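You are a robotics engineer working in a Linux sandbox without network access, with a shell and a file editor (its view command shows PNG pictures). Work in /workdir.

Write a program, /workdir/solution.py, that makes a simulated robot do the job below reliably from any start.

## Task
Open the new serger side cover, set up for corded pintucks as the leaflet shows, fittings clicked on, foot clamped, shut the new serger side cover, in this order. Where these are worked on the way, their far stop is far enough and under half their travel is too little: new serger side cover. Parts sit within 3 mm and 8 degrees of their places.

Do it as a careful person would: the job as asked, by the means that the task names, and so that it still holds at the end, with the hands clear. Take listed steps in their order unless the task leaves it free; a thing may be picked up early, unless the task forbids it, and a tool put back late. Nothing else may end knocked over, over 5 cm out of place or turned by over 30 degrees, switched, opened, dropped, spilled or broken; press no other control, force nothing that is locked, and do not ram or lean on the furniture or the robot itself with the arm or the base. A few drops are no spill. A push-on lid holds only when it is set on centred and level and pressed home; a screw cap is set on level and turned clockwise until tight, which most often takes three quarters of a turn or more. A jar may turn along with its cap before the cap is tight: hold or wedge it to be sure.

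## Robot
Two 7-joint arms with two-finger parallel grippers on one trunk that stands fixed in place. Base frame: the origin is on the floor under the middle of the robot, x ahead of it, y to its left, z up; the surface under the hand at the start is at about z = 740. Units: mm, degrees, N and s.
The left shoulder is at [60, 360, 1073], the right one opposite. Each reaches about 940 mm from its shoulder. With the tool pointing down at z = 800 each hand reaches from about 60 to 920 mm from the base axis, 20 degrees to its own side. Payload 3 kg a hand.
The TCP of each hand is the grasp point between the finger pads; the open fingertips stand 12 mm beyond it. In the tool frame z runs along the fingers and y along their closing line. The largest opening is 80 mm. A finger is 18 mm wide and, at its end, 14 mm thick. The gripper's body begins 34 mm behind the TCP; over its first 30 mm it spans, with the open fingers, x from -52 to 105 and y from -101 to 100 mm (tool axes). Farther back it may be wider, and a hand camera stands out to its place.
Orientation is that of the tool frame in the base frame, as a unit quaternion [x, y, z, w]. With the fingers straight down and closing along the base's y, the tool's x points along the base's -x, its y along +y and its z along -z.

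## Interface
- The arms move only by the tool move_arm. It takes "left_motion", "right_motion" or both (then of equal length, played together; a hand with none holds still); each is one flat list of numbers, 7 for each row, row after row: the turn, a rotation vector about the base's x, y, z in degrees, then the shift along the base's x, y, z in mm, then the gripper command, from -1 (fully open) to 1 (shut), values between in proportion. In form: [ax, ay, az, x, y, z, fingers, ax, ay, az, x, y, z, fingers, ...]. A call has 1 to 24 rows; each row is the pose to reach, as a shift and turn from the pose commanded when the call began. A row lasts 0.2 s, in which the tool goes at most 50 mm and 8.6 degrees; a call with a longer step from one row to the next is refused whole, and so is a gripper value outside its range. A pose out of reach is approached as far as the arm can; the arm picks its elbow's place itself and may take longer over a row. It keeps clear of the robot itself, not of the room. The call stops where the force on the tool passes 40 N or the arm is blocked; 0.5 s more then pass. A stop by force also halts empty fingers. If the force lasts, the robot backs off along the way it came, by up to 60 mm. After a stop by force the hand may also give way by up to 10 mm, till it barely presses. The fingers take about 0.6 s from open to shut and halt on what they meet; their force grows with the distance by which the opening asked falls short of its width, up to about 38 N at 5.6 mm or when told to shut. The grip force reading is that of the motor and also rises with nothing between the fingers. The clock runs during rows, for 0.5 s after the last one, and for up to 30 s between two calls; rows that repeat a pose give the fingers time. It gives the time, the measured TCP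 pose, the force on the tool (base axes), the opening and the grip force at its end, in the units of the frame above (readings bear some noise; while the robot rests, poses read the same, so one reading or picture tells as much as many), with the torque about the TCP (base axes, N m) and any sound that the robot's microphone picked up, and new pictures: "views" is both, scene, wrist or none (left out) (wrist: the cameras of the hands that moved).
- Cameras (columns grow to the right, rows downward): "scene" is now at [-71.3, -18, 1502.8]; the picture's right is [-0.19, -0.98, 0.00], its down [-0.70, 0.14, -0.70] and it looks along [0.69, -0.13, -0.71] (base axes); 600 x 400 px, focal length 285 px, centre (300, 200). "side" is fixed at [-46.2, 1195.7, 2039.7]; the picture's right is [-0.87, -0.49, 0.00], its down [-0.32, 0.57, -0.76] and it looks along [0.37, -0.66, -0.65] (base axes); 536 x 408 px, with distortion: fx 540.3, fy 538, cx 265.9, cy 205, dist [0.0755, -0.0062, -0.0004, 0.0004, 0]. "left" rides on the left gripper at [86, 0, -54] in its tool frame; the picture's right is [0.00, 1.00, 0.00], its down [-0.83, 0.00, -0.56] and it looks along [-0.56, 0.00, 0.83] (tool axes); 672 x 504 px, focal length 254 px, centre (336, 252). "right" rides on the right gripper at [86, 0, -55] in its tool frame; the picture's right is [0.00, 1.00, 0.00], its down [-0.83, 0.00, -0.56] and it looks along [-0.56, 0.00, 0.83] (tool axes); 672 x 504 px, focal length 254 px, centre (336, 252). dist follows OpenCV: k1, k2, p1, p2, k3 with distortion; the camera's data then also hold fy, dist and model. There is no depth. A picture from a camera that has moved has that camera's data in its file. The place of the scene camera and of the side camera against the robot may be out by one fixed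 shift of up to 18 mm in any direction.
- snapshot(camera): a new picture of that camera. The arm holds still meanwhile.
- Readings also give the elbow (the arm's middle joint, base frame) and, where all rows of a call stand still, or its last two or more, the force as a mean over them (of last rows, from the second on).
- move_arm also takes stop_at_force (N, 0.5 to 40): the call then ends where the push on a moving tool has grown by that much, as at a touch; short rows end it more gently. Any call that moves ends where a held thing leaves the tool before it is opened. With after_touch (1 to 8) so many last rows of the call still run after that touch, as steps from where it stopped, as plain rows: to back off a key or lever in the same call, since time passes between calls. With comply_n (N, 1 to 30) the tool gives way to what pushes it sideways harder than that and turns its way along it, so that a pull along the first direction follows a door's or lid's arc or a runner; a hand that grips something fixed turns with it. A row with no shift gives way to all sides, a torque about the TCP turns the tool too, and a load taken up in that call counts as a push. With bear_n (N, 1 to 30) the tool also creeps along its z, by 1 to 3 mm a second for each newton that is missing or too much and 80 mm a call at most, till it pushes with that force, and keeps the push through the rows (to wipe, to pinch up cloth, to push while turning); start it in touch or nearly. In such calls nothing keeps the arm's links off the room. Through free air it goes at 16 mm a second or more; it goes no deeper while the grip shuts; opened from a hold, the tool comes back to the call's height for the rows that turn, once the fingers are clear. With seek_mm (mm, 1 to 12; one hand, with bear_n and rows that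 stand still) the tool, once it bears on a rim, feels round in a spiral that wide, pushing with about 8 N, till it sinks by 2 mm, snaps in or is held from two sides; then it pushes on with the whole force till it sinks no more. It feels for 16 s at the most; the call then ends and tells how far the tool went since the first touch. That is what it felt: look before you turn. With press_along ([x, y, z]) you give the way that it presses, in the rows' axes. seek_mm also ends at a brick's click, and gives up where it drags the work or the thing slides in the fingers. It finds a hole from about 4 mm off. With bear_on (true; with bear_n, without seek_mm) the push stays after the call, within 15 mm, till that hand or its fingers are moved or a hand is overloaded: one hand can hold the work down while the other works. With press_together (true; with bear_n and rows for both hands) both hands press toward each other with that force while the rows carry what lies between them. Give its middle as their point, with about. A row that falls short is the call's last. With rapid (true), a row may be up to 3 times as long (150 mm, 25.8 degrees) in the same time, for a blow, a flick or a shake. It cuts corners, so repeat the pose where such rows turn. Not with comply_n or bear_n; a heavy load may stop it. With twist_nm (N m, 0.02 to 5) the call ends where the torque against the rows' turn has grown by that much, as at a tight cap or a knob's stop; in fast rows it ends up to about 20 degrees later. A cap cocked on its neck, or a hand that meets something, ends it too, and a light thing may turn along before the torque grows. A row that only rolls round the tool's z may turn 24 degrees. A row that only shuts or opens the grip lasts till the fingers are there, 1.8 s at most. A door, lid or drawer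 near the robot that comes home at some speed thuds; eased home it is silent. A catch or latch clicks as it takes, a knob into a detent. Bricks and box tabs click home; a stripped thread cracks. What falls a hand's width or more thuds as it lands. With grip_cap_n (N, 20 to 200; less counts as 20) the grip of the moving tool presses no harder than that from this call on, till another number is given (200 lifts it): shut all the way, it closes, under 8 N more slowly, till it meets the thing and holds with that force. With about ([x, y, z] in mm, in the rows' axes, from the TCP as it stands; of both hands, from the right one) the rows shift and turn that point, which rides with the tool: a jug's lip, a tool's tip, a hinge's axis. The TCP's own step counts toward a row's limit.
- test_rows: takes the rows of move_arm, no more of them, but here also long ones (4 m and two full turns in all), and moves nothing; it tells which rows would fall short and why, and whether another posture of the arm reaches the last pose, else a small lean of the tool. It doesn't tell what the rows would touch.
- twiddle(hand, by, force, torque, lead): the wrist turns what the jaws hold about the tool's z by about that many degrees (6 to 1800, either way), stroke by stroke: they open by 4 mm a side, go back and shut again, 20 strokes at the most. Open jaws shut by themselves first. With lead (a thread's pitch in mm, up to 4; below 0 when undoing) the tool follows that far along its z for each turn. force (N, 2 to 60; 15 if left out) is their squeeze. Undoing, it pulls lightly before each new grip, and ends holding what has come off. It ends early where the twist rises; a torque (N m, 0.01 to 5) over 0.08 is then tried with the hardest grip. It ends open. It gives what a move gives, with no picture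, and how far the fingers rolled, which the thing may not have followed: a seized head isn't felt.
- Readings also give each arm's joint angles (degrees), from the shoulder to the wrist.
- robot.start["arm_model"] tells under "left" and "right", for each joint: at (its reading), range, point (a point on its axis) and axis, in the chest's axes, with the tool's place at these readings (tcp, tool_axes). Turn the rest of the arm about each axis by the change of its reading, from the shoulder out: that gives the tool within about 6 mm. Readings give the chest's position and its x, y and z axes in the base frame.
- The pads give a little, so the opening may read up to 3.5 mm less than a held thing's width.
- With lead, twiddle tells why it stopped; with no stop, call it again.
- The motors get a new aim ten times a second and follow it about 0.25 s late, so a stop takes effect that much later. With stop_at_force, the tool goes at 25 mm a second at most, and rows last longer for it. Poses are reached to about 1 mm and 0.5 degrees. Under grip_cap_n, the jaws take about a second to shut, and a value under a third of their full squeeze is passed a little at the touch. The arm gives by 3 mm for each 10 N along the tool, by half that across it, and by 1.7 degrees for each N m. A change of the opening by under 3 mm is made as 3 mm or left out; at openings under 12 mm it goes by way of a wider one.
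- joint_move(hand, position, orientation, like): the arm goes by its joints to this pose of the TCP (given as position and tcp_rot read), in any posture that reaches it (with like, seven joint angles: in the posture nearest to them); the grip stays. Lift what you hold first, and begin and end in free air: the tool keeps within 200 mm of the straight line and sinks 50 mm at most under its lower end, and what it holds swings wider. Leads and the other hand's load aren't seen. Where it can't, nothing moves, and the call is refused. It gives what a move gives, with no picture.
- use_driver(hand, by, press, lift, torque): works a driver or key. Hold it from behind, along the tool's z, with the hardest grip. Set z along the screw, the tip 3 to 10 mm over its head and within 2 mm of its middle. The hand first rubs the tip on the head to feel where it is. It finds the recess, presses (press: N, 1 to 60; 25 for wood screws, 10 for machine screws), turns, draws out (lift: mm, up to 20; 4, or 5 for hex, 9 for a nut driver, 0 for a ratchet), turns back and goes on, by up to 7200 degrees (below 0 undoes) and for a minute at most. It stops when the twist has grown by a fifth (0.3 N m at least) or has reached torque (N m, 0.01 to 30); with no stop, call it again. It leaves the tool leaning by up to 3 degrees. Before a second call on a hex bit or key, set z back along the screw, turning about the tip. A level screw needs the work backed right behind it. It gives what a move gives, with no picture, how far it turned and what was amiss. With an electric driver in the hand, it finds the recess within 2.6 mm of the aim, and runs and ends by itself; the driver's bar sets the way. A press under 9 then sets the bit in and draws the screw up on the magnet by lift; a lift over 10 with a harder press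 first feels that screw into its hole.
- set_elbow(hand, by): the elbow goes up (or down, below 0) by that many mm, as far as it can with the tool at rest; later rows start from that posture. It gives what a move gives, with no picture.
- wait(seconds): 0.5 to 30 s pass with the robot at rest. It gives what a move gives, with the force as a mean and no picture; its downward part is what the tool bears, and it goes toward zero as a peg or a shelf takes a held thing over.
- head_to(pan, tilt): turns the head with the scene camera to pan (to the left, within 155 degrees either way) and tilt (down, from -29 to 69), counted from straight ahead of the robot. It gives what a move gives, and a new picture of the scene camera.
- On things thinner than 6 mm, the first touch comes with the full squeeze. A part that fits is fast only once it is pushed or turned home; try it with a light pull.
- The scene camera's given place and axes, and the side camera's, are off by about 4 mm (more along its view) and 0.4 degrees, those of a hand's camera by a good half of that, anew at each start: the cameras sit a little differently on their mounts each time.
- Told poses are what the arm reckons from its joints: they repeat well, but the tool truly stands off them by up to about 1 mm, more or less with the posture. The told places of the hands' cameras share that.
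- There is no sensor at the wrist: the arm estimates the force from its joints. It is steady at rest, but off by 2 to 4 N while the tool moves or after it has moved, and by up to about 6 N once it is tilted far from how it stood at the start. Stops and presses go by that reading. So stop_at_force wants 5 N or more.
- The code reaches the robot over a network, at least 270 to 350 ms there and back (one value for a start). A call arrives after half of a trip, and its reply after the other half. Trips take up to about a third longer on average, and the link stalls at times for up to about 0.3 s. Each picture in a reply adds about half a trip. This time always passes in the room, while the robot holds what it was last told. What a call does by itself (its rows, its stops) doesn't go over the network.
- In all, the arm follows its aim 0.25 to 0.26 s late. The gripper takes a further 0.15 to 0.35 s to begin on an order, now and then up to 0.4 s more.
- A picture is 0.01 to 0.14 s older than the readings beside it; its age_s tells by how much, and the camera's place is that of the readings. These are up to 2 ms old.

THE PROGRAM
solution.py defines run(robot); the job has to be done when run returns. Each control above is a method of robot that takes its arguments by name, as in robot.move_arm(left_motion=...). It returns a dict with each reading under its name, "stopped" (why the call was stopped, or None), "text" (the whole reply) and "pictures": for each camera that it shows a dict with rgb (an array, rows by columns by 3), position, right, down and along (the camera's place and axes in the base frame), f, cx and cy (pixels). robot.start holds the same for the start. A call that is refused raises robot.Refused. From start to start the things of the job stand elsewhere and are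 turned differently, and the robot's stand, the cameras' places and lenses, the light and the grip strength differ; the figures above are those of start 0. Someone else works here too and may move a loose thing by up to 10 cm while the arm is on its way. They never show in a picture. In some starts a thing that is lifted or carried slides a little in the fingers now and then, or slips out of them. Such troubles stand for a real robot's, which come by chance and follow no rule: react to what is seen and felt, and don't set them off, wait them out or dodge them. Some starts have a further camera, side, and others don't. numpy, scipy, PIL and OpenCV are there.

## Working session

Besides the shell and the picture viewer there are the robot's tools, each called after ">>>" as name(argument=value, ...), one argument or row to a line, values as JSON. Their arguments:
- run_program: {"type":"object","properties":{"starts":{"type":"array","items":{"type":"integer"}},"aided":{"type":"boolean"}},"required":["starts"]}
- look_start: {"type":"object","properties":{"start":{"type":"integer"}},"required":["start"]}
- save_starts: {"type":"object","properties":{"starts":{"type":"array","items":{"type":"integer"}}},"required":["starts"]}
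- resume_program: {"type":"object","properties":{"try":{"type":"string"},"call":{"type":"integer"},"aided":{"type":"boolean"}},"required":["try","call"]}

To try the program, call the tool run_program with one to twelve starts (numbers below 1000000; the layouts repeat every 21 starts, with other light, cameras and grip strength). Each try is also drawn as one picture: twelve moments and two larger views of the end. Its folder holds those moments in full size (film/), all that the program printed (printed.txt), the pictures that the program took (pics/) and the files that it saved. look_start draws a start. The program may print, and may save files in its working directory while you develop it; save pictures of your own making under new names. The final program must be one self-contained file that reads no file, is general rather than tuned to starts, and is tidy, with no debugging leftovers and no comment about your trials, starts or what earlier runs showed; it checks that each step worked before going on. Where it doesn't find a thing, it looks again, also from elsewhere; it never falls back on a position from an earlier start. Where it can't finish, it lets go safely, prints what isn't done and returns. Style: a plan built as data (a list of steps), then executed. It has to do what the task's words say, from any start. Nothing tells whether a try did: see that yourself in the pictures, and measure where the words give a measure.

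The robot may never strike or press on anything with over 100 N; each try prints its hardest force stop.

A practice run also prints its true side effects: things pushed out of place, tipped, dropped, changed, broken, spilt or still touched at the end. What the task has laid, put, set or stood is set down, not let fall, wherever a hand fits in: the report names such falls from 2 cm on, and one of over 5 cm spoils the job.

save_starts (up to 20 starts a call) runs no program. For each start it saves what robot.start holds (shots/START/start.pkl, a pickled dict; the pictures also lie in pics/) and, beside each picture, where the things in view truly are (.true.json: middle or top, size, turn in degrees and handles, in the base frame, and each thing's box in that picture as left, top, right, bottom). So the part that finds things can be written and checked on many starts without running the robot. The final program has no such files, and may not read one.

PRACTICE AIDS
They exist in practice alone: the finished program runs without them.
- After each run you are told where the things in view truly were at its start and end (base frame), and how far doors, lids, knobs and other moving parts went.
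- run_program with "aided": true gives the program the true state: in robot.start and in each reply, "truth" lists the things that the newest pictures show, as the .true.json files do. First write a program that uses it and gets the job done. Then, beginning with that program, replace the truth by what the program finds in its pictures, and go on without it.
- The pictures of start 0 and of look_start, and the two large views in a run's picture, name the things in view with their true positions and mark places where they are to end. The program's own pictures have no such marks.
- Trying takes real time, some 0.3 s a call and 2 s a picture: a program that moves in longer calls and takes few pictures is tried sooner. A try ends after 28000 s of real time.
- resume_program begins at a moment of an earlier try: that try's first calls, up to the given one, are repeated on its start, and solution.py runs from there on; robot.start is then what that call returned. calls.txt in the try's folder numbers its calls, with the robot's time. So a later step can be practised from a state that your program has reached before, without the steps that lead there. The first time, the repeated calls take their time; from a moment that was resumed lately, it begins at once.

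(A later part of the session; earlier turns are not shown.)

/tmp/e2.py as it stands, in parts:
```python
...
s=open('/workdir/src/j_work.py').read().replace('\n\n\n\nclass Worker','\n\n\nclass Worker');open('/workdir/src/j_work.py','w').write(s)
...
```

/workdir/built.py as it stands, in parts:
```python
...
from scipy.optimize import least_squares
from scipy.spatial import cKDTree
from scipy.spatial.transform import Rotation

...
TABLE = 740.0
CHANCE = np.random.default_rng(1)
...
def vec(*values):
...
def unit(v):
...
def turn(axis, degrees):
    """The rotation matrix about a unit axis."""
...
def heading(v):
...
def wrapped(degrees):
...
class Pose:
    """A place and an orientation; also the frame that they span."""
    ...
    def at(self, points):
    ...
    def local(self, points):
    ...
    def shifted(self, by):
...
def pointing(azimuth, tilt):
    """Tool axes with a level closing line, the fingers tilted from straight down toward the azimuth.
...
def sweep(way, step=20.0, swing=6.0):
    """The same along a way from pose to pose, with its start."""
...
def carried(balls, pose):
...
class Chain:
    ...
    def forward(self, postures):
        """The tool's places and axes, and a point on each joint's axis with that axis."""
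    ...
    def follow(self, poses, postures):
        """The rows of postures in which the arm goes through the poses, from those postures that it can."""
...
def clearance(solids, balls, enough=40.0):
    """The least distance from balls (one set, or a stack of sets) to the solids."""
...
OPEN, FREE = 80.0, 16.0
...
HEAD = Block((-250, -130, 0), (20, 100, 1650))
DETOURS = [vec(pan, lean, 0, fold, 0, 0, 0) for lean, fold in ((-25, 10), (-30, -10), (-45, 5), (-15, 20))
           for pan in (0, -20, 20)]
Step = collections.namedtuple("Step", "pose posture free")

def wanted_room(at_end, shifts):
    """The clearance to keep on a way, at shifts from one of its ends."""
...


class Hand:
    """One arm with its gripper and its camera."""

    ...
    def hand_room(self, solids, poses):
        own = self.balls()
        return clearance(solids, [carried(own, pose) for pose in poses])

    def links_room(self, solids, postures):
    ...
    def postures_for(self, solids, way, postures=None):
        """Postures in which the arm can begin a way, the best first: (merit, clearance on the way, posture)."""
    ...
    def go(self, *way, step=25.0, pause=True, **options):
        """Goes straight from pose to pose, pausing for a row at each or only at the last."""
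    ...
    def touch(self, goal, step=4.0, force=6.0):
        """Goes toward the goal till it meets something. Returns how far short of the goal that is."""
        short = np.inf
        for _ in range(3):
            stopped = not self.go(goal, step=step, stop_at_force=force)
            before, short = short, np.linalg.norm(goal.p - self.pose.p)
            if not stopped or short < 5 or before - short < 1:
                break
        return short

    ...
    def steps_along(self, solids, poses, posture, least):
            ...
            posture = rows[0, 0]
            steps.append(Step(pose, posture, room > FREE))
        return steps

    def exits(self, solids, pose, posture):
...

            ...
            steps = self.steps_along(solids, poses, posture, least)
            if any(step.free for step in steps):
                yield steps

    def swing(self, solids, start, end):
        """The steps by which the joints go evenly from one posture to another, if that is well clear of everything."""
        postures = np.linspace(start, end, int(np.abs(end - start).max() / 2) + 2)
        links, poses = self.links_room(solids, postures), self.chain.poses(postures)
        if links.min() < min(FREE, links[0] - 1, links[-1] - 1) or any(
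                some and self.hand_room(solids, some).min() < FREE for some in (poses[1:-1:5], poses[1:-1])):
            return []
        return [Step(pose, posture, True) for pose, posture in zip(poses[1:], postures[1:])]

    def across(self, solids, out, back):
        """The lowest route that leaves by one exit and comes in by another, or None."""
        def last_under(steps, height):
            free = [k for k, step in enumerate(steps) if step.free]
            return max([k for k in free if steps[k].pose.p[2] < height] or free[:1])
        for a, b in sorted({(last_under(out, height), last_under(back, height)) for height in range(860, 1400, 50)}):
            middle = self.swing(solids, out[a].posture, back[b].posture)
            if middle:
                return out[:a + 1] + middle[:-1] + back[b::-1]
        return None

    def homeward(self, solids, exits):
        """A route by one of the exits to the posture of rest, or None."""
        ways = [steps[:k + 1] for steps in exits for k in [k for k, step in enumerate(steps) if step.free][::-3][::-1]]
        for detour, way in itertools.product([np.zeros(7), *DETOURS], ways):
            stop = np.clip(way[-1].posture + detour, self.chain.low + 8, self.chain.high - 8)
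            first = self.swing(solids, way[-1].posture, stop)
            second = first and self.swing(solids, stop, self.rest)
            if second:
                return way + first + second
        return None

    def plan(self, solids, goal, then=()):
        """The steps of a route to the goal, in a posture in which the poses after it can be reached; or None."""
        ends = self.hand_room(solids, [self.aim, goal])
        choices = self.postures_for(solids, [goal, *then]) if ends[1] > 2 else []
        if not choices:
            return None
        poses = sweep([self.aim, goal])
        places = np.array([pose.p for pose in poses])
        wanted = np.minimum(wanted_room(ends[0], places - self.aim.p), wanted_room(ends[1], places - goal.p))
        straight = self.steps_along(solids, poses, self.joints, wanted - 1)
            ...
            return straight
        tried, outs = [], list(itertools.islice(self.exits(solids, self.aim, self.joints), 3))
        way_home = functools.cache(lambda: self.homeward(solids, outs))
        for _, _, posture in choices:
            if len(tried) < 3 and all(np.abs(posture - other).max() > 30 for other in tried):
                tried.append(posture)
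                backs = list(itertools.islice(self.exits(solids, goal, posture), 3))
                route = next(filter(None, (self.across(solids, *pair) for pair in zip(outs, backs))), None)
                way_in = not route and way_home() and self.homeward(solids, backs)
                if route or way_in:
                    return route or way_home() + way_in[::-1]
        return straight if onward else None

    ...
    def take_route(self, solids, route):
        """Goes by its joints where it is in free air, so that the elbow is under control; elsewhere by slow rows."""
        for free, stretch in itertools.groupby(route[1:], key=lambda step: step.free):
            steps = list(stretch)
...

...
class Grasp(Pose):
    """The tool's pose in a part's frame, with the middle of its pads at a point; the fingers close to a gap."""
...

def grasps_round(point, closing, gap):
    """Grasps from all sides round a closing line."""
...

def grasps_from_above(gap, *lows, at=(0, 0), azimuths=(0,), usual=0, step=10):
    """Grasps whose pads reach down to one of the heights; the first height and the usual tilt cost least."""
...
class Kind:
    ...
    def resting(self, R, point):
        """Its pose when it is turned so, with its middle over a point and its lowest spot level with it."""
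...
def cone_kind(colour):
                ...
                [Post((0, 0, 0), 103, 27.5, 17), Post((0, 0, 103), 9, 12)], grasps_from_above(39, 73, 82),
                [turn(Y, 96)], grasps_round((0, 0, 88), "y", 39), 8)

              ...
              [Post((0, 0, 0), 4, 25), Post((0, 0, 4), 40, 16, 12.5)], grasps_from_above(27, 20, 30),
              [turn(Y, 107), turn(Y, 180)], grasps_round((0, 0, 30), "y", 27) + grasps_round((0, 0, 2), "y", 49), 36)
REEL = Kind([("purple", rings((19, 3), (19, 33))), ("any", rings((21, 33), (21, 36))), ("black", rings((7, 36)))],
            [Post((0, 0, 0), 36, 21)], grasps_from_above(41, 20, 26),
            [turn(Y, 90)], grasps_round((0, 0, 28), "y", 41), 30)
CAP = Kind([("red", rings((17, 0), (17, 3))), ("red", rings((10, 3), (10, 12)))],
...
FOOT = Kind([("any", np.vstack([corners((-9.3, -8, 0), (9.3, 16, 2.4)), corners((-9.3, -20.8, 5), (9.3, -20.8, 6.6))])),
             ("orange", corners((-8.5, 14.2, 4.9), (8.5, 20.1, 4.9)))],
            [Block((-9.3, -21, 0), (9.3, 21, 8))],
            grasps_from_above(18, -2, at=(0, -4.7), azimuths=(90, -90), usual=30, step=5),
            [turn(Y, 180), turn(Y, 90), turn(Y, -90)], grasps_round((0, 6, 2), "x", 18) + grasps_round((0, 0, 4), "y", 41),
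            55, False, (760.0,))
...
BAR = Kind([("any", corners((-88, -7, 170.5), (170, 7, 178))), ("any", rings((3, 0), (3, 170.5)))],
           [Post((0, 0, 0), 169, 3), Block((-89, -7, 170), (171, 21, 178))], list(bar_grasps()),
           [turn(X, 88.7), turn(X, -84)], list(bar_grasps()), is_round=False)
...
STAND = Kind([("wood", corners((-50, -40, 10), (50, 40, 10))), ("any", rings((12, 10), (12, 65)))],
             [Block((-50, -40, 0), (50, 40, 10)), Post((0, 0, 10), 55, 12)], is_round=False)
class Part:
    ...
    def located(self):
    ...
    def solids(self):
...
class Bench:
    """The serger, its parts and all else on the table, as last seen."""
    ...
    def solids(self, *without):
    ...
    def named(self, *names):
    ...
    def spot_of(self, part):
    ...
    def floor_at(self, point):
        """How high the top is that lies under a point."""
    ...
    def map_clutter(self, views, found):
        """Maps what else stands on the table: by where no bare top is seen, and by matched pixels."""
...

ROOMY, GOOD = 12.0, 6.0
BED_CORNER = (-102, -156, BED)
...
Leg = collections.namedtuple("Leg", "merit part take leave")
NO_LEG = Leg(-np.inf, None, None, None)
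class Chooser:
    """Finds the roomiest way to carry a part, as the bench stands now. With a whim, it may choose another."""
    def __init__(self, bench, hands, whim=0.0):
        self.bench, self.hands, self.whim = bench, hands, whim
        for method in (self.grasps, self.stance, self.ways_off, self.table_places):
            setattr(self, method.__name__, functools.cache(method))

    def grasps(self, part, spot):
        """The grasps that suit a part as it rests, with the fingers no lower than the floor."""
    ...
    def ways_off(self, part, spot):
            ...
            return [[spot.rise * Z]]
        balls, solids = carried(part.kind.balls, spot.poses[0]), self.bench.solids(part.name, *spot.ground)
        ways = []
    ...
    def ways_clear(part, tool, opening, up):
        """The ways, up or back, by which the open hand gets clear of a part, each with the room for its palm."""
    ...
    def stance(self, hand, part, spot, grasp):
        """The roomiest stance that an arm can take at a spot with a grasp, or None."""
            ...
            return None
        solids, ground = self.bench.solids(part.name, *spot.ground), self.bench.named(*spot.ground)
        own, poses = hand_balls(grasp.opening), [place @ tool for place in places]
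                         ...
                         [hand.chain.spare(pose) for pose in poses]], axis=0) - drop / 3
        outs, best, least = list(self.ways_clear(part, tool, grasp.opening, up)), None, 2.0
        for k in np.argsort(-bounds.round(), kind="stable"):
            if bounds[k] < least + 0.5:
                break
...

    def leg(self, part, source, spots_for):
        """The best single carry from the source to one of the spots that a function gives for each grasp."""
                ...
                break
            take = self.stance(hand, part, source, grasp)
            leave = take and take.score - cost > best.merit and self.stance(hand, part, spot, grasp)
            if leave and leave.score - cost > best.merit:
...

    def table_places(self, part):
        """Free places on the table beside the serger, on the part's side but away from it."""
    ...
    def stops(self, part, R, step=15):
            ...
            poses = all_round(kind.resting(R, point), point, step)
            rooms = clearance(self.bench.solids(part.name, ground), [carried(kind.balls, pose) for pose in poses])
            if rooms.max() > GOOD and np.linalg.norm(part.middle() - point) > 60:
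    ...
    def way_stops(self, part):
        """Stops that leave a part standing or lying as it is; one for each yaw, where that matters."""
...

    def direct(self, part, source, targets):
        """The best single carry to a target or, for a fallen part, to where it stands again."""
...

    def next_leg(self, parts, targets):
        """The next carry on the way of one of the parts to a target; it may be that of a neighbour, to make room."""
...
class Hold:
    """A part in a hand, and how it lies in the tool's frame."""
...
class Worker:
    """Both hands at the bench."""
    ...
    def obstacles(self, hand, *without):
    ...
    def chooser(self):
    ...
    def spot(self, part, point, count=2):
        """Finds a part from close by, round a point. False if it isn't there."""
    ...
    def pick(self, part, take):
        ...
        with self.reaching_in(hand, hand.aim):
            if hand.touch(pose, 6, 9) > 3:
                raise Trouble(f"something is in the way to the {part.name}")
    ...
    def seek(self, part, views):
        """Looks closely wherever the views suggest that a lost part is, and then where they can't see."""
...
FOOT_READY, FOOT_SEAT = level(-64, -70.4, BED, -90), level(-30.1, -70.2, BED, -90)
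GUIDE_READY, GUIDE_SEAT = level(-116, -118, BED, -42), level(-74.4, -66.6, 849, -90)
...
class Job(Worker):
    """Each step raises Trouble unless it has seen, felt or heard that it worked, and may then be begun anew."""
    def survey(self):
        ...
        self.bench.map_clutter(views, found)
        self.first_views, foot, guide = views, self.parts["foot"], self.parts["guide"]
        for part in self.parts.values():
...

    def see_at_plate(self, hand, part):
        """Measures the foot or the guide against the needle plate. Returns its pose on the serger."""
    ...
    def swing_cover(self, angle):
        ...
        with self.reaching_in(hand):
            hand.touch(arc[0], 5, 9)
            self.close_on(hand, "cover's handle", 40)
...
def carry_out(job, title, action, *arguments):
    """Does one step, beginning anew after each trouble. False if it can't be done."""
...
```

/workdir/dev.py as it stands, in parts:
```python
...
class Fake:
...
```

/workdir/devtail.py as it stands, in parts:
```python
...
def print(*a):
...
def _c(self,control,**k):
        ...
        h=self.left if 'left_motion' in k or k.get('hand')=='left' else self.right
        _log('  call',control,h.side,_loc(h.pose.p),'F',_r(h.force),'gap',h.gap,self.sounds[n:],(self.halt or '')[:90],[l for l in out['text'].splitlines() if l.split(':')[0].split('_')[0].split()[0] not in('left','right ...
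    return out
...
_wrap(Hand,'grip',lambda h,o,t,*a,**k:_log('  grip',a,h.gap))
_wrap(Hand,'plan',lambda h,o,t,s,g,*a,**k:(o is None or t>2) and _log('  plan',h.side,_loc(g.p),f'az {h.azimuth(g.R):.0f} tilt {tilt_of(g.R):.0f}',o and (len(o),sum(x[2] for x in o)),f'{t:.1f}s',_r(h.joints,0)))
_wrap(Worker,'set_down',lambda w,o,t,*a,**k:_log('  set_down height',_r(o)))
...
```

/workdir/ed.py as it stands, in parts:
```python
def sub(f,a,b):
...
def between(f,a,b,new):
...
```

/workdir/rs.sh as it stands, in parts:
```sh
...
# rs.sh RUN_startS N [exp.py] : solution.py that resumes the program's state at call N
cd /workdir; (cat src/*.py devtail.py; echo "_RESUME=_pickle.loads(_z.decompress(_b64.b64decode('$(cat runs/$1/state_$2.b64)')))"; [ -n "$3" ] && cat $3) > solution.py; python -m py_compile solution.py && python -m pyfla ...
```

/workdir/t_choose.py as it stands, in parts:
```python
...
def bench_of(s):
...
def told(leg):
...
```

View /workdir/v/a.png

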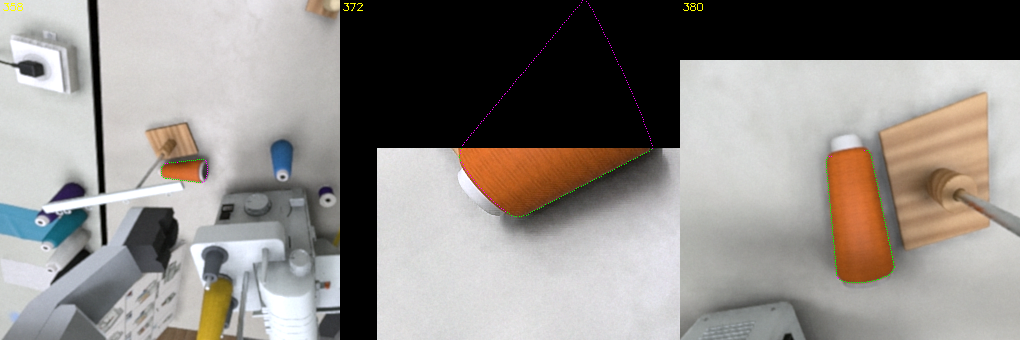

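```bash
cd /workdir && export OMP_NUM_THREADS=1 && cp -r src /tmp/src_044 && python - <<'E'
from ed import *
sub('a_math','from scipy.spatial import cKDTree\n','from scipy.sparse.csgraph import dijkstra\nfrom scipy.spatial import cKDTree, distance_matrix\n')
between('d_hand','DETOURS = [','def wanted_room','''Step = collections.namedtuple("Step", "pose posture room")


''')
sub('d_hand','''class Hand:
''','''def toll(steps):
    """The length of a way; stretches close to things count for more."""
    return sum(np.linalg.norm(b.pose.p - a.pose.p) * max(1.0, 2.5 - b.room / 25) for a, b in zip(steps, steps[1:]))


class Hand:
''')
sub('d_hand','steps.append(Step(pose, posture, room > FREE))','steps.append(Step(pose, posture, room))')
sub('d_hand','if any(step.free for step in steps):','if any(step.room > FREE for step in steps):')
sub('d_hand','''        return clearance(solids, [carried(own, pose) for pose in poses])''','''        return clearance([*solids, HEAD], [carried(own, pose) for pose in poses])''')
between('d_hand','    def swing(self','    def plan(self','''    def swing(self, solids, start, end):
        """The steps by which the joints go evenly from one posture to another, if that is well clear of everything."""
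        postures = np.linspace(start, end, int(np.abs(end - start).max() / 2) + 2)
        links, poses = self.links_room(solids, postures), self.chain.poses(postures)
        if links.min() < min(FREE, links[0] - 1, links[-1] - 1) or self.hand_room(solids, poses[-1:0:-5]).min() < FREE:
            return []
        rooms = self.hand_room(solids, poses)
        return [Step(*step) for step in zip(poses, postures, rooms)] if rooms[1:].min() > FREE else []

    def stopovers(self, solids, postures, count=300):
        """Postures in free air, strewn at random round the ways between the given ones and the posture of rest."""
        a, b = np.vstack([postures, [self.rest] * (len(postures) // 3)])[CHANCE.integers(len(postures) * 4 // 3, size=(2, count))]
        strewn = a + (b - a) * CHANCE.random((count, 1)) + CHANCE.normal(0, 25, (count, 7)) * CHANCE.random((count, 1))
        strewn = np.clip(strewn, self.chain.low + 8, self.chain.high - 8)
        poses = self.chain.poses(strewn)
        rooms = np.minimum(self.links_room(solids, strewn), self.hand_room(solids, poses))
        return strewn[(rooms > 1.5 * FREE) & [pose.p[0] > 300 and pose.p[2] < 1400 and pose.R[2, 2] < 0 for pose in poses]]

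    def across(self, solids, outs, backs):
        """The shortest route that leaves by one of the exits and comes in by another, or None.

        The swings from posture to posture are only tested once they are part of the shortest route that is left.
        """
        leaving, coming = ([steps[:k + 1] for steps in exits for k in np.flatnonzero([s.room > FREE for s in steps])[::3]]
                           for exits in (outs, backs))
        gates = [way[-1].posture for way in leaving + coming]
        postures = np.vstack([gates, self.rest, self.stopovers(solids, gates)])
        places, turned = self.chain.forward(postures)[0], postures * (2, 2, 2, 2, 0.6, 1, 0.6)
        efforts, source, swings = 60 + distance_matrix(turned, turned), len(postures), {}
        costs = np.pad(efforts + 1.4 * distance_matrix(places, places), (0, 2))
        costs[source, :len(leaving)] = [1 + toll(way) for way in leaving]
        costs[len(leaving):len(gates), source + 1] = [1 + toll(way) for way in coming]
        while len(swings) < 600:
            _, before = dijkstra(costs, indices=source, return_predecessors=True)
            path = [before[source + 1]]
            while path[0] >= 0 and before[path[0]] != source:
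                path.insert(0, before[path[0]])
            if path[0] < 0:
                break
            pairs = list(zip(path, path[1:]))
            if all(pair in swings for pair in pairs):
                middle = [step for pair in pairs for step in swings[pair][1:]]
                return leaving[path[0]] + middle[:-1] + coming[path[-1] - len(leaving)][::-1]
            for pair in set(pairs) - set(swings):
                swings[pair] = self.swing(solids, *postures[list(pair)])
                costs[pair] = efforts[pair] + toll(swings[pair]) if swings[pair] else 0
        return None

''')
between('d_hand','        tried, outs = [], list(','        return straight if onward','''        tried, outs = [], list(itertools.islice(self.exits(solids, self.aim, self.joints), 3))
        for _, _, posture in sorted(choices, key=lambda choice: np.linalg.norm(choice[2] - self.joints) / 1200 - choice[0]):
            if outs and len(tried) < 3 and all(np.abs(posture - other).max() > 30 for other in tried):
                tried.append(posture)
                backs = list(itertools.islice(self.exits(solids, goal, posture), 3))
                if route := backs and self.across(solids, outs, backs):
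                    return route
''')
sub('d_hand','key=lambda step: step.free):','key=lambda step: step.room > FREE):')
between('d_hand','        short = np.inf\n','        return short','''        short = np.inf
        for more in (0, 3, 6, 6):
            stopped = not self.go(goal, step=step, stop_at_force=force + more)
            before, short = short, np.linalg.norm(goal.p - self.pose.p)
            if not stopped or short < 5 or before - short < 1:
                break
''')
sub('j_work','if hand.touch(pose, 6, 9) > 3:','if hand.touch(pose, 6, 12) > 3:')
sub('k_job','hand.touch(arc[0], 5, 9)','hand.touch(arc[0], 5, 12)')
sub('k_job','hand.touch(pose, 6, 9)','hand.touch(pose, 6, 12)')
between('k_job','        self.first_views, foot, guide = views','    def see_at_plate','''        self.first_views, foot = views, self.parts["foot"]
        unseen = [part for part in self.parts.values() if part.pose is None and part.kind is not STAND]
        for part in unseen:
            part.seen = self.parts["guide"].located().middle() if part is foot else self.bench.serger.at((0, -200, TABLE))
            if not (part is foot and self.spot(foot, foot.seen)):
                self.seek(part, views)
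        if unseen:
            self.bench.map_clutter(views, found)

''')
sub('devtail.py',"sum(x[2] for x in o)","sum(x[2]>FREE for x in o)")
sub('devtail.py',"(self.halt or '')[:90]","(self.halt or '')[:(220 if '40 N' in (self.halt or '') else 40)]")
E
cat > t_tmp.py <<'E'
from t_state import *
import time
j=state('044_start3',56);h=j.right;b=j.bench;F=b.serger
h.joints=vec(77,63,-21,64,-19,61,107);h.pose=h.aim=h.chain.poses(h.joints[None])[0];h.gap=18;h.opening=0
h.load=carried(FOOT.balls,Pose((0,0,5)))
goal=Pose(F.at((-70.4,-70.4,881.5)),pointing(20,35));S=j.obstacles(h)
for _ in range(4):
    t=time.time();r=h.plan(S,goal);print(r and (len(r),round(toll(r)),np.round([F.local(s.pose.p) for s in r[::12]]).tolist()),round(time.time()-t,1))
E
python t_tmp.py
```

```text
(117, 971, [[59.0, 144.0, 817.0], [31.0, 212.0, 845.0], [33.0, 233.0, 888.0], [44.0, 238.0, 946.0], [59.0, 220.0, 1007.0], [71.0, 177.0, 1057.0], [70.0, 114.0, 1090.0], [48.0, 41.0, 1103.0], [3.0, -36.0, 1099.0], [-87.0, -81.0, 1003.0]]) 2.2
(113, 930, [[59.0, 144.0, 817.0], [38.0, 196.0, 837.0], [27.0, 240.0, 890.0], [24.0, 259.0, 959.0], [23.0, 251.0, 1026.0], [14.0, 218.0, 1078.0], [-9.0, 167.0, 1111.0], [-39.0, 91.0, 1080.0], [-84.0, -14.0, 969.0], [-99.0, -60.0, 931.0]]) 1.9
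(88, 785, [[59.0, 144.0, 817.0], [19.0, 194.0, 831.0], [-14.0, 245.0, 883.0], [-39.0, 276.0, 953.0], [-48.0, 217.0, 980.0], [-81.0, 98.0, 972.0], [-160.0, -68.0, 953.0], [-97.0, -77.0, 897.0]]) 3.0
(89, 726, [[59.0, 144.0, 817.0], [26.0, 195.0, 834.0], [8.0, 234.0, 889.0], [-1.0, 242.0, 953.0], [-14.0, 216.0, 1003.0], [-43.0, 163.0, 1028.0], [-97.0, 91.0, 1031.0], [-85.0, -22.0, 920.0]]) 1.9
```

```bash
cd /workdir && export OMP_NUM_THREADS=1 && cat > t_sim.py <<'E'
"""kinematic Monte Carlo of fallen parts: t_sim.py seed0 seed1 [names]"""
from t_choose import *
import built
LOG=[]
def play(h,poses,**k):
    for P in sweep([h.aim,*poses],25,8)[1:]:
        r=h.chain.follow([P],h.joints)
        if not len(r): h.rig.halt='out of reach';h.aim=h.pose;LOG.append('REACH');return False
        h.joints=r[0,0];h.pose=h.aim=P
    h.rig.halt=None
    if h.opening>0: h.gap=h.opening
    return True
def hop(h,s): h.joints=s.posture;h.pose=h.aim=s.pose;return True
def close_on(w,h,what,gap): h.opening=0;h.gap=gap
def touch(h,goal,*a): h.go(goal);return 0.0
Hand.play,Hand.hop,Hand.look,Hand.touch,Hand.press=play,hop,lambda h:None,touch,lambda h:True
Worker.close_on=close_on;Worker.review=lambda w,v:v;Bench.measure=lambda *a,**k:True;Hold.check=lambda h:None
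Worker.inspect=lambda w,p:None;Worker.search=lambda w:None
Worker.set_down=lambda w,goal,*a:(w.hold.hand.go(goal),0.0)[1]
_nl=Chooser.next_leg
def nl(c,parts,T):
    leg=_nl(c,parts,T);LOG.append(('ASIDE' if leg.part not in parts else '')+told(leg)+('' if leg.leave.spot in T else '@'+leg.leave.spot.ground[0][0]+'u'*(not leg.leave.place.upright)));return leg
Chooser.next_leg=nl
def job_at(s,k,b=None):
    j=Job(Fake(s));b=j.bench=bench_of(s);j.parts=b.parts;j.first_views=[1]
    for h in (j.left,j.right): h.pose=h.aim=h.home;h.joints=h.rest
    for i,(names,pin,h) in enumerate(JOBS[:k]):
        p=b.parts[names[i-2] if names==H else names[0]];p.pose=targets(b,names,pin,h)[0].poses[0];p.loose=i<2
    if k>=2:
        b.cover=55
        for n,q in (('foot',FOOT_SEAT),('guide',GUIDE_SEAT)): b.parts[n].pose=b.serger@q;b.parts[n].loose=False
    return j
def fall(j,k,rng):
    b=j.bench;names,pin,h=JOBS[k];p=b.parts[names[k-2] if names==H else names[0]];kind=p.kind
    a,c=p.middle(),targets(b,names,pin,h)[0].poses[0].p;solids=b.solids(p.name,'table')
    R=np.eye(3) if rng.random()<0.4 and kind is not BAR else kind.falls[rng.integers(len(kind.falls)) if rng.random()<0.5 else 0]
    aim=a+(c-a)*np.clip(rng.uniform(-0.2,1),0,1)
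    for t in range(500):
        q=(aim+rng.normal(0,55+t/3,3))*(1,1,0);z=b.floor_at(q+1200*Z)
        if z>TABLE and (rng.random()<0.6 or b.floor_at(q+1200*Z+(15,15,0))!=z or b.floor_at(q+1200*Z-(15,15,0))!=z or kind is BAR): continue
        pose=kind.resting(turn(Z,rng.uniform(0,360))@R,q+z*Z)
        if q[0]>b.serger.p[0]-150 and clearance(solids,carried(kind.balls,pose.shifted(1.5*Z)))>0.5: break
    p.pose=pose;return p
def action(j,k):
    names,pin,h=JOBS[k]
    if pin is not None: return (Job.mount,names,pin,h,names==('cap',))
    return (Job.lay,names[0],h) if h is not None else (Job.turn_bar,)
def case(seed,ks=None):
    rng=np.random.default_rng(seed);s=int(rng.integers(21));k=int(rng.choice(ks or range(11)));j=job_at(s,k);p=fall(j,k,rng)
    if JOBS[k][0]==H:
        for n in H:
            if n!=p.name: j.parts[n].loose=False
    return j,s,k,p
if __name__=='__main__':
    built.TRIES=3;built.print=lambda t:t.startswith('trouble') and LOG.append('{'+t.split(': ')[-1][:34]+'}')
    ks=[int(x) for x in sys.argv[2].split(',')] if sys.argv[2:] and sys.argv[2]!='-' else None
    for seed in eval(sys.argv[1]):
        j,s,k,p=case(seed,ks);LOG.clear();t=time.time();F=j.bench.serger
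        head=f"{seed} s{s} {p.name} {np.round(F.local(p.middle())).astype(int).tolist()} L{math.degrees(math.acos(p.pose.R[2,2])):.0f}"
        ok=built.carry_out(j,'',*action(j,k))
        print('ok  ' if ok else 'FAIL',head,' '.join(x for i,x in enumerate(LOG) if x not in LOG[:i] or x[0]!='{'),f'{time.time()-t:.0f}s',flush=True)
E
python - <<'E'
from ed import *
between('g_parts','def grasps_round','def grasps_from_above','''def grasps_round(point, closing, gap, cost=0.0):
    """Grasps from all sides round a closing line."""
    across = {"x": turn(Z, 90), "y": np.eye(3), "z": turn(X, 90)}[closing]
    return [Grasp(across @ turn(Y, pitch) @ turn(Z, roll), point, gap, cost)
            for pitch in range(0, 360, 10) for roll in (0, 180)]


def grasps_across(*sections):
    """Grasps on a round part that lies, at (height, width) pairs; also with the hand leaning to either side."""
    return [Grasp(turn(Z, lean) @ grasp.R, (0, 0, height), gap, k + abs(lean) / 20)
            for k, (height, gap) in enumerate(sections) for lean in (0, -22, 22, -44, 44)
            for grasp in grasps_round((0, 0, height), "y", gap)]


''')
sub('g_parts','grasps_round((0, 0, 88), "y", 39), 8)','grasps_across((88, 39), (55, 46), (24, 52)), 8)')
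sub('g_parts','grasps_round((0, 0, 30), "y", 27) + grasps_round((0, 0, 2), "y", 49), 36)','grasps_across((30, 27), (2, 49)), 36)')
sub('g_parts','grasps_round((0, 0, 28), "y", 41), 30)','grasps_across((28, 41), (8, 41)) + grasps_round((0, 0, 18), "z", 36, 2), 30)')
sub('i_stance','''            take = self.stance(hand, part, source, grasp)
''','''            cost += max(0.0, abs(source.poses[0].p[1] - hand.home.p[1]) - 500) / 100
            take = self.stance(hand, part, source, grasp)
''')
E
cat dev.py | head -8; (timeout 560 python t_sim.py 'range(0,100,2)' > /tmp/a.txt 2>&1 &) ; timeout 560 python t_sim.py 'range(1,100,2)' > /tmp/b.txt 2>&1; cat /tmp/a.txt /tmp/b.txt | cut -c1-200
```

```text
import sys,glob,pickle,json
sys.path.insert(0,'/workdir')
def source(): return ''.join(open(f).read() for f in sorted(glob.glob('/workdir/src/*.py')))
import os
if open('/workdir/built.py').read()!=source():
    open(f'/workdir/built.{os.getpid()}','w').write(source());os.replace(f'/workdir/built.{os.getpid()}','/workdir/built.py')
from built import *
class Fake:
ok   0 s17 blue cone [17, -428, 801] L0 R-40(12s,11) 3s
ok   2 s17 holder 1 [-46, -384, 762] L0 R30(12,4) 14s
FAIL 4 s15 bar [316, -493, 745] L89 {no hand can bring the bar to its p} 16s
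ok   6 s9 yellow cone [87, -486, 801] L0 R40(10,9) 9s
ok   8 s15 holder 2 [171, -307, 971] L180 R-30>43(6,12)@bu L-53@tu R7>-100@b L10 150s
FAIL 10 s16 bar [325, -497, 745] L89 {no hand can bring the bar to its p} 13s
FAIL 12 s12 holder 1 [-124, -438, 758] L107 R7>-100@b {the right hand finds no way} 22s
ok   14 s3 cap [-185, -345, 746] L0 R10(12,11) 1s
FAIL 16 s11 orange cone [71, -484, 761] L96 R23>-90(5s,12)@b R0 {the right hand finds no way} R10 R0 45s
FAIL 1 s9 yellow cone [264, -281, 761] L96 {no hand can bring the yellow cone } 103s
FAIL 3 s17 foot [-18, 35, 743] L0 {no hand can bring the foot to its } 47s
ok   5 s14 reel [-135, -334, 761] L90 R24>100@b R60(12,6) 28s
ok   7 s19 orange cone [13, -553, 761] L96 R-4>-100@b {the right hand finds no way} R-20 13s
FAIL 9 s8 cap [-50, -322, 746] L0 {no hand can bring the cap to its p} 4s
FAIL 11 s2 guide [171, 39, 745] L143 {no hand can bring the guide to its} 224s
ok   13 s18 cap [-78, -404, 746] L180 R20>-100L60@b R10(12,11) 17s
ok   15 s19 blue cone [-8, -498, 761] L96 R-26>-110(12s,12)@b R0 13s
ok   17 s15 cap [-148, -406, 746] L0 R10(12,11) 1s
ok   19 s12 holder 3 [-65, -442, 762] L180 R-70>85L25@b R10 37s
ok   21 s6 reel [-97, -294, 761] L90 R10>88L12@b REACH {out of reach} R18>30(12,4) 15s
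ok   23 s0 blue cone [-41, -609, 761] L96 R-4>-100@b R0 6s
ok   25 s10 guide [20, 240, 748] L0 L30(12,11) 15s
ok   27 s0 blue cone [-63, -426, 801] L0 R0 1s
```

```bash
cd /workdir && export OMP_NUM_THREADS=1 && cat > t_tmp.py <<'E'
from t_sim import *
import cProfile,pstats
for seed in (8,11):
    j,s,k,p=case(seed);names,pin,h=JOBS[k];T=targets(j.bench,names,pin,h)
    pr=cProfile.Profile();pr.enable()
    try: j.chooser().next_leg([p],T)
    except Trouble as t: print(t)
    pr.disable();import io;o=io.StringIO();pstats.Stats(pr,stream=o).sort_stats('cumtime').print_stats(16);print('\n'.join(l[:110].replace('/workdir/built.py','') for l in o.getvalue().splitlines()[7:24]))
E
python t_tmp.py
```

```text
        1    0.000    0.000  125.573  125.573 :1693(next_leg)
        1    0.001    0.001  125.573  125.573 :1678(first_leg)
       34    0.941    0.028  125.369    3.687 :1625(leg)
       19    0.059    0.003  123.816    6.517 :1666(direct)
    10286    0.620    0.000  120.725    0.012 :1588(stance)
    48031   16.271    0.000   52.511    0.001 :382(clearance)
      802    0.012    0.000   35.328    0.044 :468(arm_room)
      802    0.073    0.000   35.313    0.044 :459(postures_for)
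     5530    6.660    0.001   30.728    0.006 :244(solve)
  1639186   22.897    0.000   22.897    0.000 {method 'reduce' of 'numpy.ufunc' objects}
      802    0.011    0.000   21.966    0.027 :271(reaching)
    17310    0.665    0.000   20.118    0.001 :1326(things)
    18591    0.191    0.000   17.943    0.001 :1580(ways_clear)
   830880    0.932    0.000   16.727    0.000 :313(moved)
  1124842    0.555    0.000   14.211    0.000 {method 'all' of 'numpy.ndarray' objects}


no hand can bring the guide to its place
        1    0.000    0.000   93.451   93.451 :1693(next_leg)
        1    0.002    0.002   93.451   93.451 :1678(first_leg)
       65    0.038    0.001   93.414    1.437 :1666(direct)
      112    0.637    0.006   93.027    0.831 :1625(leg)
    10020    0.463    0.000   90.648    0.009 :1588(stance)
     1048    0.015    0.000   37.202    0.035 :468(arm_room)
     1048    0.102    0.000   37.182    0.035 :459(postures_for)
     7233    8.058    0.001   31.630    0.004 :244(solve)
    47819    9.141    0.000   30.168    0.001 :382(clearance)
     1048    0.019    0.000   22.593    0.022 :271(reaching)
    15223    0.576    0.000   16.960    0.001 :1326(things)
    20401    0.162    0.000   15.319    0.001 :1580(ways_clear)
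   730704    0.799    0.000   14.133    0.000 :313(moved)
  1583040   13.685    0.000   13.685    0.000 {method 'reduce' of 'numpy.ufunc' objects}
    39047   13.287    0.000   13.555    0.000 :229(forward)
```

```bash
cd /workdir && export OMP_NUM_THREADS=1 && python - <<'E'
from ed import *
sub('i_stance','''        for method in (self.grasps, self.stance, self.ways_off, self.table_places):
''','''        self.solids, self.named = functools.cache(bench.solids), functools.cache(bench.named)
        for method in (self.grasps, self.stance, self.ways_off, self.table_places):
''')
sub('i_stance','balls, solids = carried(part.kind.balls, spot.poses[0]), self.bench.solids(','balls, solids = carried(part.kind.balls, spot.poses[0]), self.solids(')
sub('i_stance','solids, ground = self.bench.solids(part.name, *spot.ground), self.bench.named(*spot.ground)','solids, ground = self.solids(part.name, *spot.ground), self.named(*spot.ground)')
sub('i_stance','rooms = clearance(self.bench.solids(part.name, ground)','rooms = clearance(self.solids(part.name, ground)')
sub('i_stance','''        outs, best, least = list(self.ways_clear(part, tool, grasp.opening, up)), None, 2.0
        for k in np.argsort(-bounds.round(), kind="stable"):
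''','''        best, least = None, TIGHT
        outs = list(self.ways_clear(part, tool, grasp.opening, up)) if bounds.max() > least else []
        for k in np.argsort(-bounds.round(), kind="stable") if outs else ():
''')
sub('i_stance','ROOMY, GOOD = 12.0, 6.0','ROOMY, GOOD, TIGHT = 12.0, 6.0, 1.0')
between('i_stance','    def leg(self','    def table_places','''    def leg(self, part, source, spots_for, least=-np.inf):
        """The best single carry from the source to one of the spots that a function gives for each grasp."""
        enough = ROOMY - 1 if part.kind.is_round and source.poses[0].upright else GOOD
        best, options = NO_LEG._replace(merit=least), []
        for hand in self.hands:
            across = abs(source.poses[0].p[1] - hand.home.p[1])
            options += [(grasp.cost + spot.cost + max(0.0, across - 500) / 100, across, hand, grasp, spot)
                        for grasp in self.grasps(part, source) for spot in spots_for(grasp)]
        for cost, _, hand, grasp, spot in sorted(options, key=lambda option: option[:2]):
            if best.merit >= enough - cost:
                break
            take = self.stance(hand, part, source, grasp)
            leave = take and take.score - cost > best.merit and self.stance(hand, part, spot, grasp)
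            if leave and leave.score - cost > best.merit:
                best = Leg(min(take.score, leave.score) - cost, part, take, leave)
        return best if best.part else NO_LEG

''')
between('i_stance','    def direct(self','    def next_leg','''    def direct(self, part, source, targets, least):
        """The best single carry to a target or, for a fallen part, to where it stands again."""
        if source.poses[0].upright or part.kind is BAR:
            return self.leg(part, source, lambda grasp: targets, least)
        stops = self.stops(part, np.eye(3))

        def leaning(grasp):
            axis, tilt = unit(np.cross(Z, grasp.R[:, 2]) + 1e-6 * grasp.R[:, 1]), math.degrees(math.acos(-grasp.R[2, 2]))
            for lean in {0, *(vec(0.4, 0.7, 1) * part.kind.steady // 10 * 10)}:
                if tilt - lean < 105:
                    cost = 4 * lean / part.kind.steady + max(0, tilt - lean - 65) / 12
                    yield from (stop.leaning(part.kind.resting(turn(axis, lean), 0 * Z), cost) for stop in stops)
        return self.leg(part, source, leaning, least)

    def first_leg(self, parts, targets):
        """The first leg of the best way to bring one of the parts on, directly or by way of a stop."""
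        sources, best = {part: self.bench.spot_of(part) for part in parts}, NO_LEG
        for part, source in sources.items():
            best = max(best, self.direct(part, source, targets, best.merit), key=lambda leg: leg.merit)
        for part, source in sources.items():
            for stop in self.way_stops(part) if source.rise else ():
                if best.merit >= GOOD - 2 - 3 * (not part.pose.upright):
                    return best
                leg = self.leg(part, source, lambda grasp: [stop], best.merit + 2)
                if leg.part and (onward := self.direct(part, stop, targets, best.merit + 2)).part:
                    best = leg._replace(merit=min(leg.merit, onward.merit) - 1.5)
        return best

''')
sub('d_hand','pose.R[2, 2] < 0 for pose in poses','pose.R[2, 2] < 0.2 for pose in poses')
E
(timeout 560 python t_sim.py 'range(0,100,2)' > /tmp/a.txt 2>&1 &) ; timeout 560 python t_sim.py 'range(1,100,2)' > /tmp/b.txt 2>&1; cat /tmp/a.txt /tmp/b.txt | cut -c1-200
```

```text
ok   0 s17 blue cone [17, -428, 801] L0 R-40(12s,11) 3s
ok   2 s17 holder 1 [-46, -384, 762] L0 R30(12,4) 14s
FAIL 4 s15 bar [316, -493, 745] L89 {no hand can bring the bar to its p} 0s
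ok   6 s9 yellow cone [87, -486, 801] L0 R40(10,9) 9s
ok   8 s15 holder 2 [171, -307, 971] L180 R-30>43(6,12)@bu R3(7,12)@tu R-47>60(6,12)@b L10 35s
FAIL 10 s16 bar [325, -497, 745] L89 {no hand can bring the bar to its p} 0s
ok   12 s12 holder 1 [-124, -438, 758] L107 R-47>60(6,9)@b R10 7s
ok   14 s3 cap [-185, -345, 746] L0 R10(12,11) 1s
ok   16 s11 orange cone [71, -484, 761] L96 R23(5s,12)@tu R-36>60(8,12)@b R0 8s
FAIL 18 s18 holder 3 [183, -374, 758] L107 {no hand can bring the holder 3 to } 3s
ok   20 s18 holder 2 [-62, -388, 758] L107 R-27>80(7s,12)@b L10 5s
ok   22 s16 holder 3 [-104, -406, 762] L0 R10 2s
ok   24 s8 holder 2 [-22, -351, 758] L107 ASIDER0@t R35>-80(12s,12)@b R10 14s
ok   26 s18 yellow cone [-24, -536, 801] L0 R50(12,10) 14s
ok   28 s13 cap [-64, -450, 746] L180 R-50>70(6,12)L60@b R10(12,11) 5s
FAIL 30 s2 holder 1 [188, -413, 762] L180 {no hand can bring the holder 1 to } 68s
ok   32 s18 guide [-103, 133, 750] L122 L-22>60(11,12)L40@b L30(12,11) 8s
ok   34 s1 foot [39, 138, 745] L180 L-40(6,12)@bu {the left hand finds no way} L10@bu R60>-30(12,11)@tu R-30>60(12,9)@b R-55(6,6) 70s
FAIL 36 s8 guide [-73, 11, 748] L0 {no hand can bring the guide to its} 0s
FAIL 38 s5 yellow cone [87, -369, 801] L0 {no hand can bring the yellow cone } 17s
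ok   40 s11 reel [-224, -429, 761] L90 R-30>60(8,12)@b R60(12,6) 11s
ok   42 s1 reel [-176, -350, 761] L90 R-30>60@b R60(12,6) 10s
ok   44 s14 guide [83, 66, 748] L0 L30@t L30(12,11) 9s
ok   46 s10 cap [-143, -542, 746] L0 R10(12,11) 1s
ok   48 s2 holder 3 [4, -472, 758] L107 R-7>90(7,11)L10@b {the right hand finds no way} R-37>70(12,9)@b R-30(11,9) 25s
FAIL 50 s16 reel [133, -379, 761] L90 {no hand can bring the reel to its } 2s
ok   52 s20 orange cone [10, -496, 761] L96 R-26>70@b R0 5s
ok   54 s6 holder 1 [-77, -640, 762] L180 R-70>90(9,12)L20@b R10 11s
FAIL 56 s7 blue cone [195, -332, 801] L0 {no hand can bring the blue cone to} 2s
ok   58 s10 holder 2 [118, -315, 971] L180 R-10>63(8,12)@bu R3(7,12)@tu REACH REACH {out of reach} R-67>40@b R10 35s
ok   60 s3 holder 2 [-321, -613, 762] L0 R10 3s
ok   62 s9 orange cone [-27, -582, 761] L96 R-26>70@b L0 6s
FAIL 64 s10 bar [213, -367, 745] L89 {no hand can bring the bar to its p} 0s
ok   66 s19 bar [116, -475, 752] L84 R31>90 R-90 {the right hand finds no way} R-90 REACH R-90 72s
FAIL 68 s10 yellow cone [188, -399, 761] L96 {no hand can bring the yellow cone } 6s
ok   70 s13 holder 3 [95, -415, 758] L107 R28>-90@b R-40(12,11)^17 21s
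ok   72 s20 cap [-266, -387, 746] L0 R10(12,11) 1s
ok   74 s4 cap [-53, -410, 746] L180 R-50>70(6s,12)L60@b {the right hand finds no way} R-50>70(6,12)L60@b R10(12,11) 21s
ok   76 s11 reel [12, -460, 761] L90 R30>-60(10,12)@b R60(12,6) 17s
FAIL 1 s9 yellow cone [264, -281, 761] L96 {no hand can bring the yellow cone } 1s
FAIL 3 s17 foot [-18, 35, 743] L0 {no hand can bring the foot to its } 0s
ok   5 s14 reel [-135, -334, 761] L90 R22>90@b R60(12,6) 17s
ok   7 s19 orange cone [13, -553, 761] L96 R-36>60@b R0 32s
FAIL 9 s8 cap [-50, -322, 746] L0 {no hand can bring the cap to its p} 2s
FAIL 11 s2 guide [171, 39, 745] L143 {no hand can bring the guide to its} 0s
ok   13 s18 cap [-78, -404, 746] L180 R-50>70(6s,12)L60@b R10(12,11) 10s
FAIL 15 s19 blue cone [-8, -498, 761] L96 R-42>60(9,12)@b R0 {the right hand finds no way} R0 R10 219s
ok   17 s15 cap [-148, -406, 746] L0 R10(12,11) 1s
ok   19 s12 holder 3 [-65, -442, 762] L180 R-70>90L20@b R10 18s
ok   21 s6 reel [-97, -294, 761] L90 R0>90(8,10)@b R-60(12,6) 18s
ok   23 s0 blue cone [-41, -609, 761] L96 R-36>60@b R0 8s
ok   25 s10 guide [20, 240, 748] L0 L30(12,11) 7s
ok   27 s0 blue cone [-63, -426, 801] L0 R0 1s
FAIL 29 s19 foot [79, 192, 745] L180 L-40(8s,12)@bu R80>-10(9,12)@tu R-50>40(6,9)@b R-55(6,6) {the right hand finds no way} R-55(6,6) R-55(6,6) 90s
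ok   31 s11 cap [-111, -309, 746] L0 R10(12,11) 1s
FAIL 33 s18 holder 3 [114, -424, 758] L107 {no hand can bring the holder 3 to } 6s
FAIL 35 s2 holder 2 [213, -228, 758] L107 {no hand can bring the holder 2 to } 3s
ok   37 s3 blue cone [75, -430, 761] L96 R-6>90(6s,12)@b {the right hand finds no way} R0 65s
FAIL 39 s20 yellow cone [57, -500, 761] L96 R4(6,12)@bu {the right hand finds no way} 29s
FAIL 41 s13 bar [135, -383, 745] L89 {no hand can bring the bar to its p} 0s
ok   43 s10 blue cone [-54, -543, 801] L0 R0 1s
FAIL 45 s19 orange cone [280, -190, 761] L96 {no hand can bring the orange cone } 3s
ok   47 s2 reel [-242, -344, 761] L90 R-30>60@b R60(12,6) 11s
```

```bash
cd /workdir && export OMP_NUM_THREADS=1 && cat > t_tmp.py <<'E'
from t_sim import *
import traceback
built.TRIES=1;built.print=lambda t:None
_tr=Worker.travel
def tr(w,h,goal,then=()):
    try: _tr(w,h,goal,then)
    except Trouble:
        S=w.obstacles(h);F=w.bench.serger;d=lambda P:f'{np.round(F.local(P.p))} az {h.middle+wrapped(heading(P.R[:,1])-90-h.middle):.0f} t{tl(P.R):.0f}'
        print('  from',d(h.aim),np.round(h.joints),'to',d(goal),'load',len(h.load),traceback.extract_stack()[-2].name)
        ch=h.postures_for(S,[goal,*then]);outs=list(itertools.islice(h.exits(S,h.aim,h.joints),3))
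        print('  ends',np.round(h.hand_room(S,[h.aim,goal]),1),'choices',len(ch),ch and (np.round(ch[0][2]),round(ch[0][1])),'outs',[len(o) for o in outs],'links',round(float(h.links_room(S,h.joints))),'backs',ch and [len(o) for o in itertools.islice(h.exits(S,goal,ch[0][2]),3)])
        raise
Worker.travel=tr
for seed in eval(sys.argv[1]):
    j,s,k,p=case(seed);LOG.clear();t=time.time();ok=built.carry_out(j,'',*action(j,k));print(seed,ok,LOG,round(time.time()-t),flush=True)
E
(python t_tmp.py 15,37,39,66 > /tmp/a.txt &); python t_tmp.py 48,29,34,74; sleep 20; cat /tmp/a.txt
```

```text
48 True ['R-7>90(7,11)L10@b', 'R30(12,9)'] 21
  from [108. 156. 803.] az -43 t-40 [-24.  56.  60. 111. -47.  91.  21.] to [-104. -156.  894.] az -135 t-40 load 15 put
  ends [11.6 24.4] choices 55 (array([ 64.,  41.,   9.,  86., -42.,  78., -45.]), 31) outs [29, 29, 29] links 16 backs [14, 16, 15]
29 False ['L-40(8s,12)@bu'] 14
  from [ 41. 138. 799.] az 8 t-40 [-29.  46.  44. 113. -16.  72.  34.] to [-104. -155.  894.] az -180 t-40 load 15 put
  ends [16.7 23.3] choices 57 (array([ 47.,  23.,   5., 120., -75.,  33., -64.]), 36) outs [30, 29, 31] links 30 backs [24, 25, 25]
34 False ['L-40(6,12)@bu'] 15
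  from [   0. -472.  918.] az -6 t-50 [-44.  84.  86.  61. -58. 134.  33.] to [-108. -161.  895.] az 60 t70 load 42 put
  ends [27.3 25. ] choices 67 (array([   5.,   -1.,    7.,  164.,  127.,   59., -166.]), 36) outs [12, 7, 15] links 36 backs [24, 25, 2]
74 False ['R-50>70(6s,12)L60@b'] 18
  from [-108. -163.  999.] az 53 t60 [-114.   59.   90.  168. -130.   -1.   46.] to [-102. -156.  995.] az 35 t0 load 0 approach
  ends [22.8 22. ] choices 77 (array([ 21., -30.,   5., 160.,   3.,  50., -12.]), 36) outs [11, 12, 13] links 36 backs [19, 20, 20]
15 False ['R-42>60(9,12)@b', 'R0'] 74
```

```bash
cd /workdir && export OMP_NUM_THREADS=1 && python - <<'E'
from ed import *
between('d_hand','            for pair in set(pairs) - set(swings):','        return None','''            for a, b in set(pairs) - set(swings):
                swings[a, b] = self.swing(solids, postures[a], postures[b])
                costs[a, b] = efforts[a, b] + toll(swings[a, b]) if swings[a, b] else 0
                for row in () if swings[a, b] else (costs[a], costs[:, b]):
                    row[row > 0] += 30
''')
sub('d_hand','''        The swings from posture to posture are only tested once they are part of the shortest route that is left.
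''','''        A swing from posture to posture is tested once it is part of the shortest route that is left;
        where one fails, the others from and to its ends become less promising.
''')
sub('d_hand','''            for a, b in set(pairs) - set(swings):''','''            for a, b in sorted(set(pairs) - set(swings)):''')
E
cat >> t_tmp.py <<'E'
E
sed -i 's/^Worker.travel=tr/Worker.travel=tr\n_ac=Hand.across;_sw=Hand.swing;C=[0]\ndef sw(*a): C[0]+=1;return _sw(*a)\ndef ac(*a):\n    C[0]=0;t=time.time();r=_ac(*a);LOG.append(f"{C[0]}:{r and round(toll(r))}:{time.time()-t:.1f}");return r\nHand.swing=sw;Hand.across=ac/' t_tmp.py
(python t_tmp.py 15,37,39,66 > /tmp/a.txt &); python t_tmp.py 48,29,34,74; sleep 10; cat /tmp/a.txt
```

```text
48 True ['R-7>90(7,11)L10@b', '1:558:0.4', '3:253:0.4', '229:757:8.6', 'R30(12,9)', '247:476:3.7', '111:903:1.5'] 26
29 True ['L-40(8s,12)@bu', '1:442:0.3', '7:127:0.3', '129:1132:1.6', 'R80>-10(9,12)@tu', '6:806:0.4', '600:None:10.5', '179:635:2.7', '23:564:0.7', 'R-50>40(6,9)@b', '26:160:0.8', '1:453:0.4', 'R-55(6,6)', '384:793:11.7'] 50
34 True ['L-40(6,12)@bu', '1:569:0.3', '109:1075:1.2', 'R70>-20(8,11)@tu', '2:729:0.2', '1:531:0.2', '1:101:0.2', '24:574:0.6', 'R-30>60(12,9)@b', '62:250:1.3', '4:438:0.3', 'R-55(6,6)', '109:320:2.8', '1:174:0.2'] 28
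74 True ['R-50>70(6s,12)L60@b', '18:822:0.4', '157:1367:1.4', 'R10(12,11)', '21:172:0.8', '10:592:0.4'] 6
15 True ['R-42>60(9,12)@b', '4:163:0.4', '379:499:8.8', 'R0', '600:None:9.7', '600:None:11.3', '600:None:6.0', '600:None:10.4', '600:None:11.2', '503:850:4.6', '32:774:0.7'] 69
37 True ['R-6>90(6s,12)@b', '4:642:0.4', '4:280:0.4', '142:1206:4.8', 'R0', '49:298:1.7', '36:814:1.0'] 14
39 True ['R4(6,12)@bu', '23:789:0.5', '15:168:0.3', '600:None:9.9', '454:875:3.8', 'R24(5,8)@tu', '55:967:0.8', 'R-26>70@b', '34:680:0.8', 'R0', '8:542:0.4'] 26
66 True ['R31>90', '10:901:0.5', 'R-90', '275:656:3.2'] 5
3.]), 36) outs [23, 23, 23] links 36 backs [23, 23, 23]
37 False ['R-6>90(6s,12)@b'] 34
39 True ['R4(6,12)@bu', 'R24(5,8)@tu', 'R-26>70@b', 'R0'] 39
66 True ['R31>90', 'R-90'] 46
```

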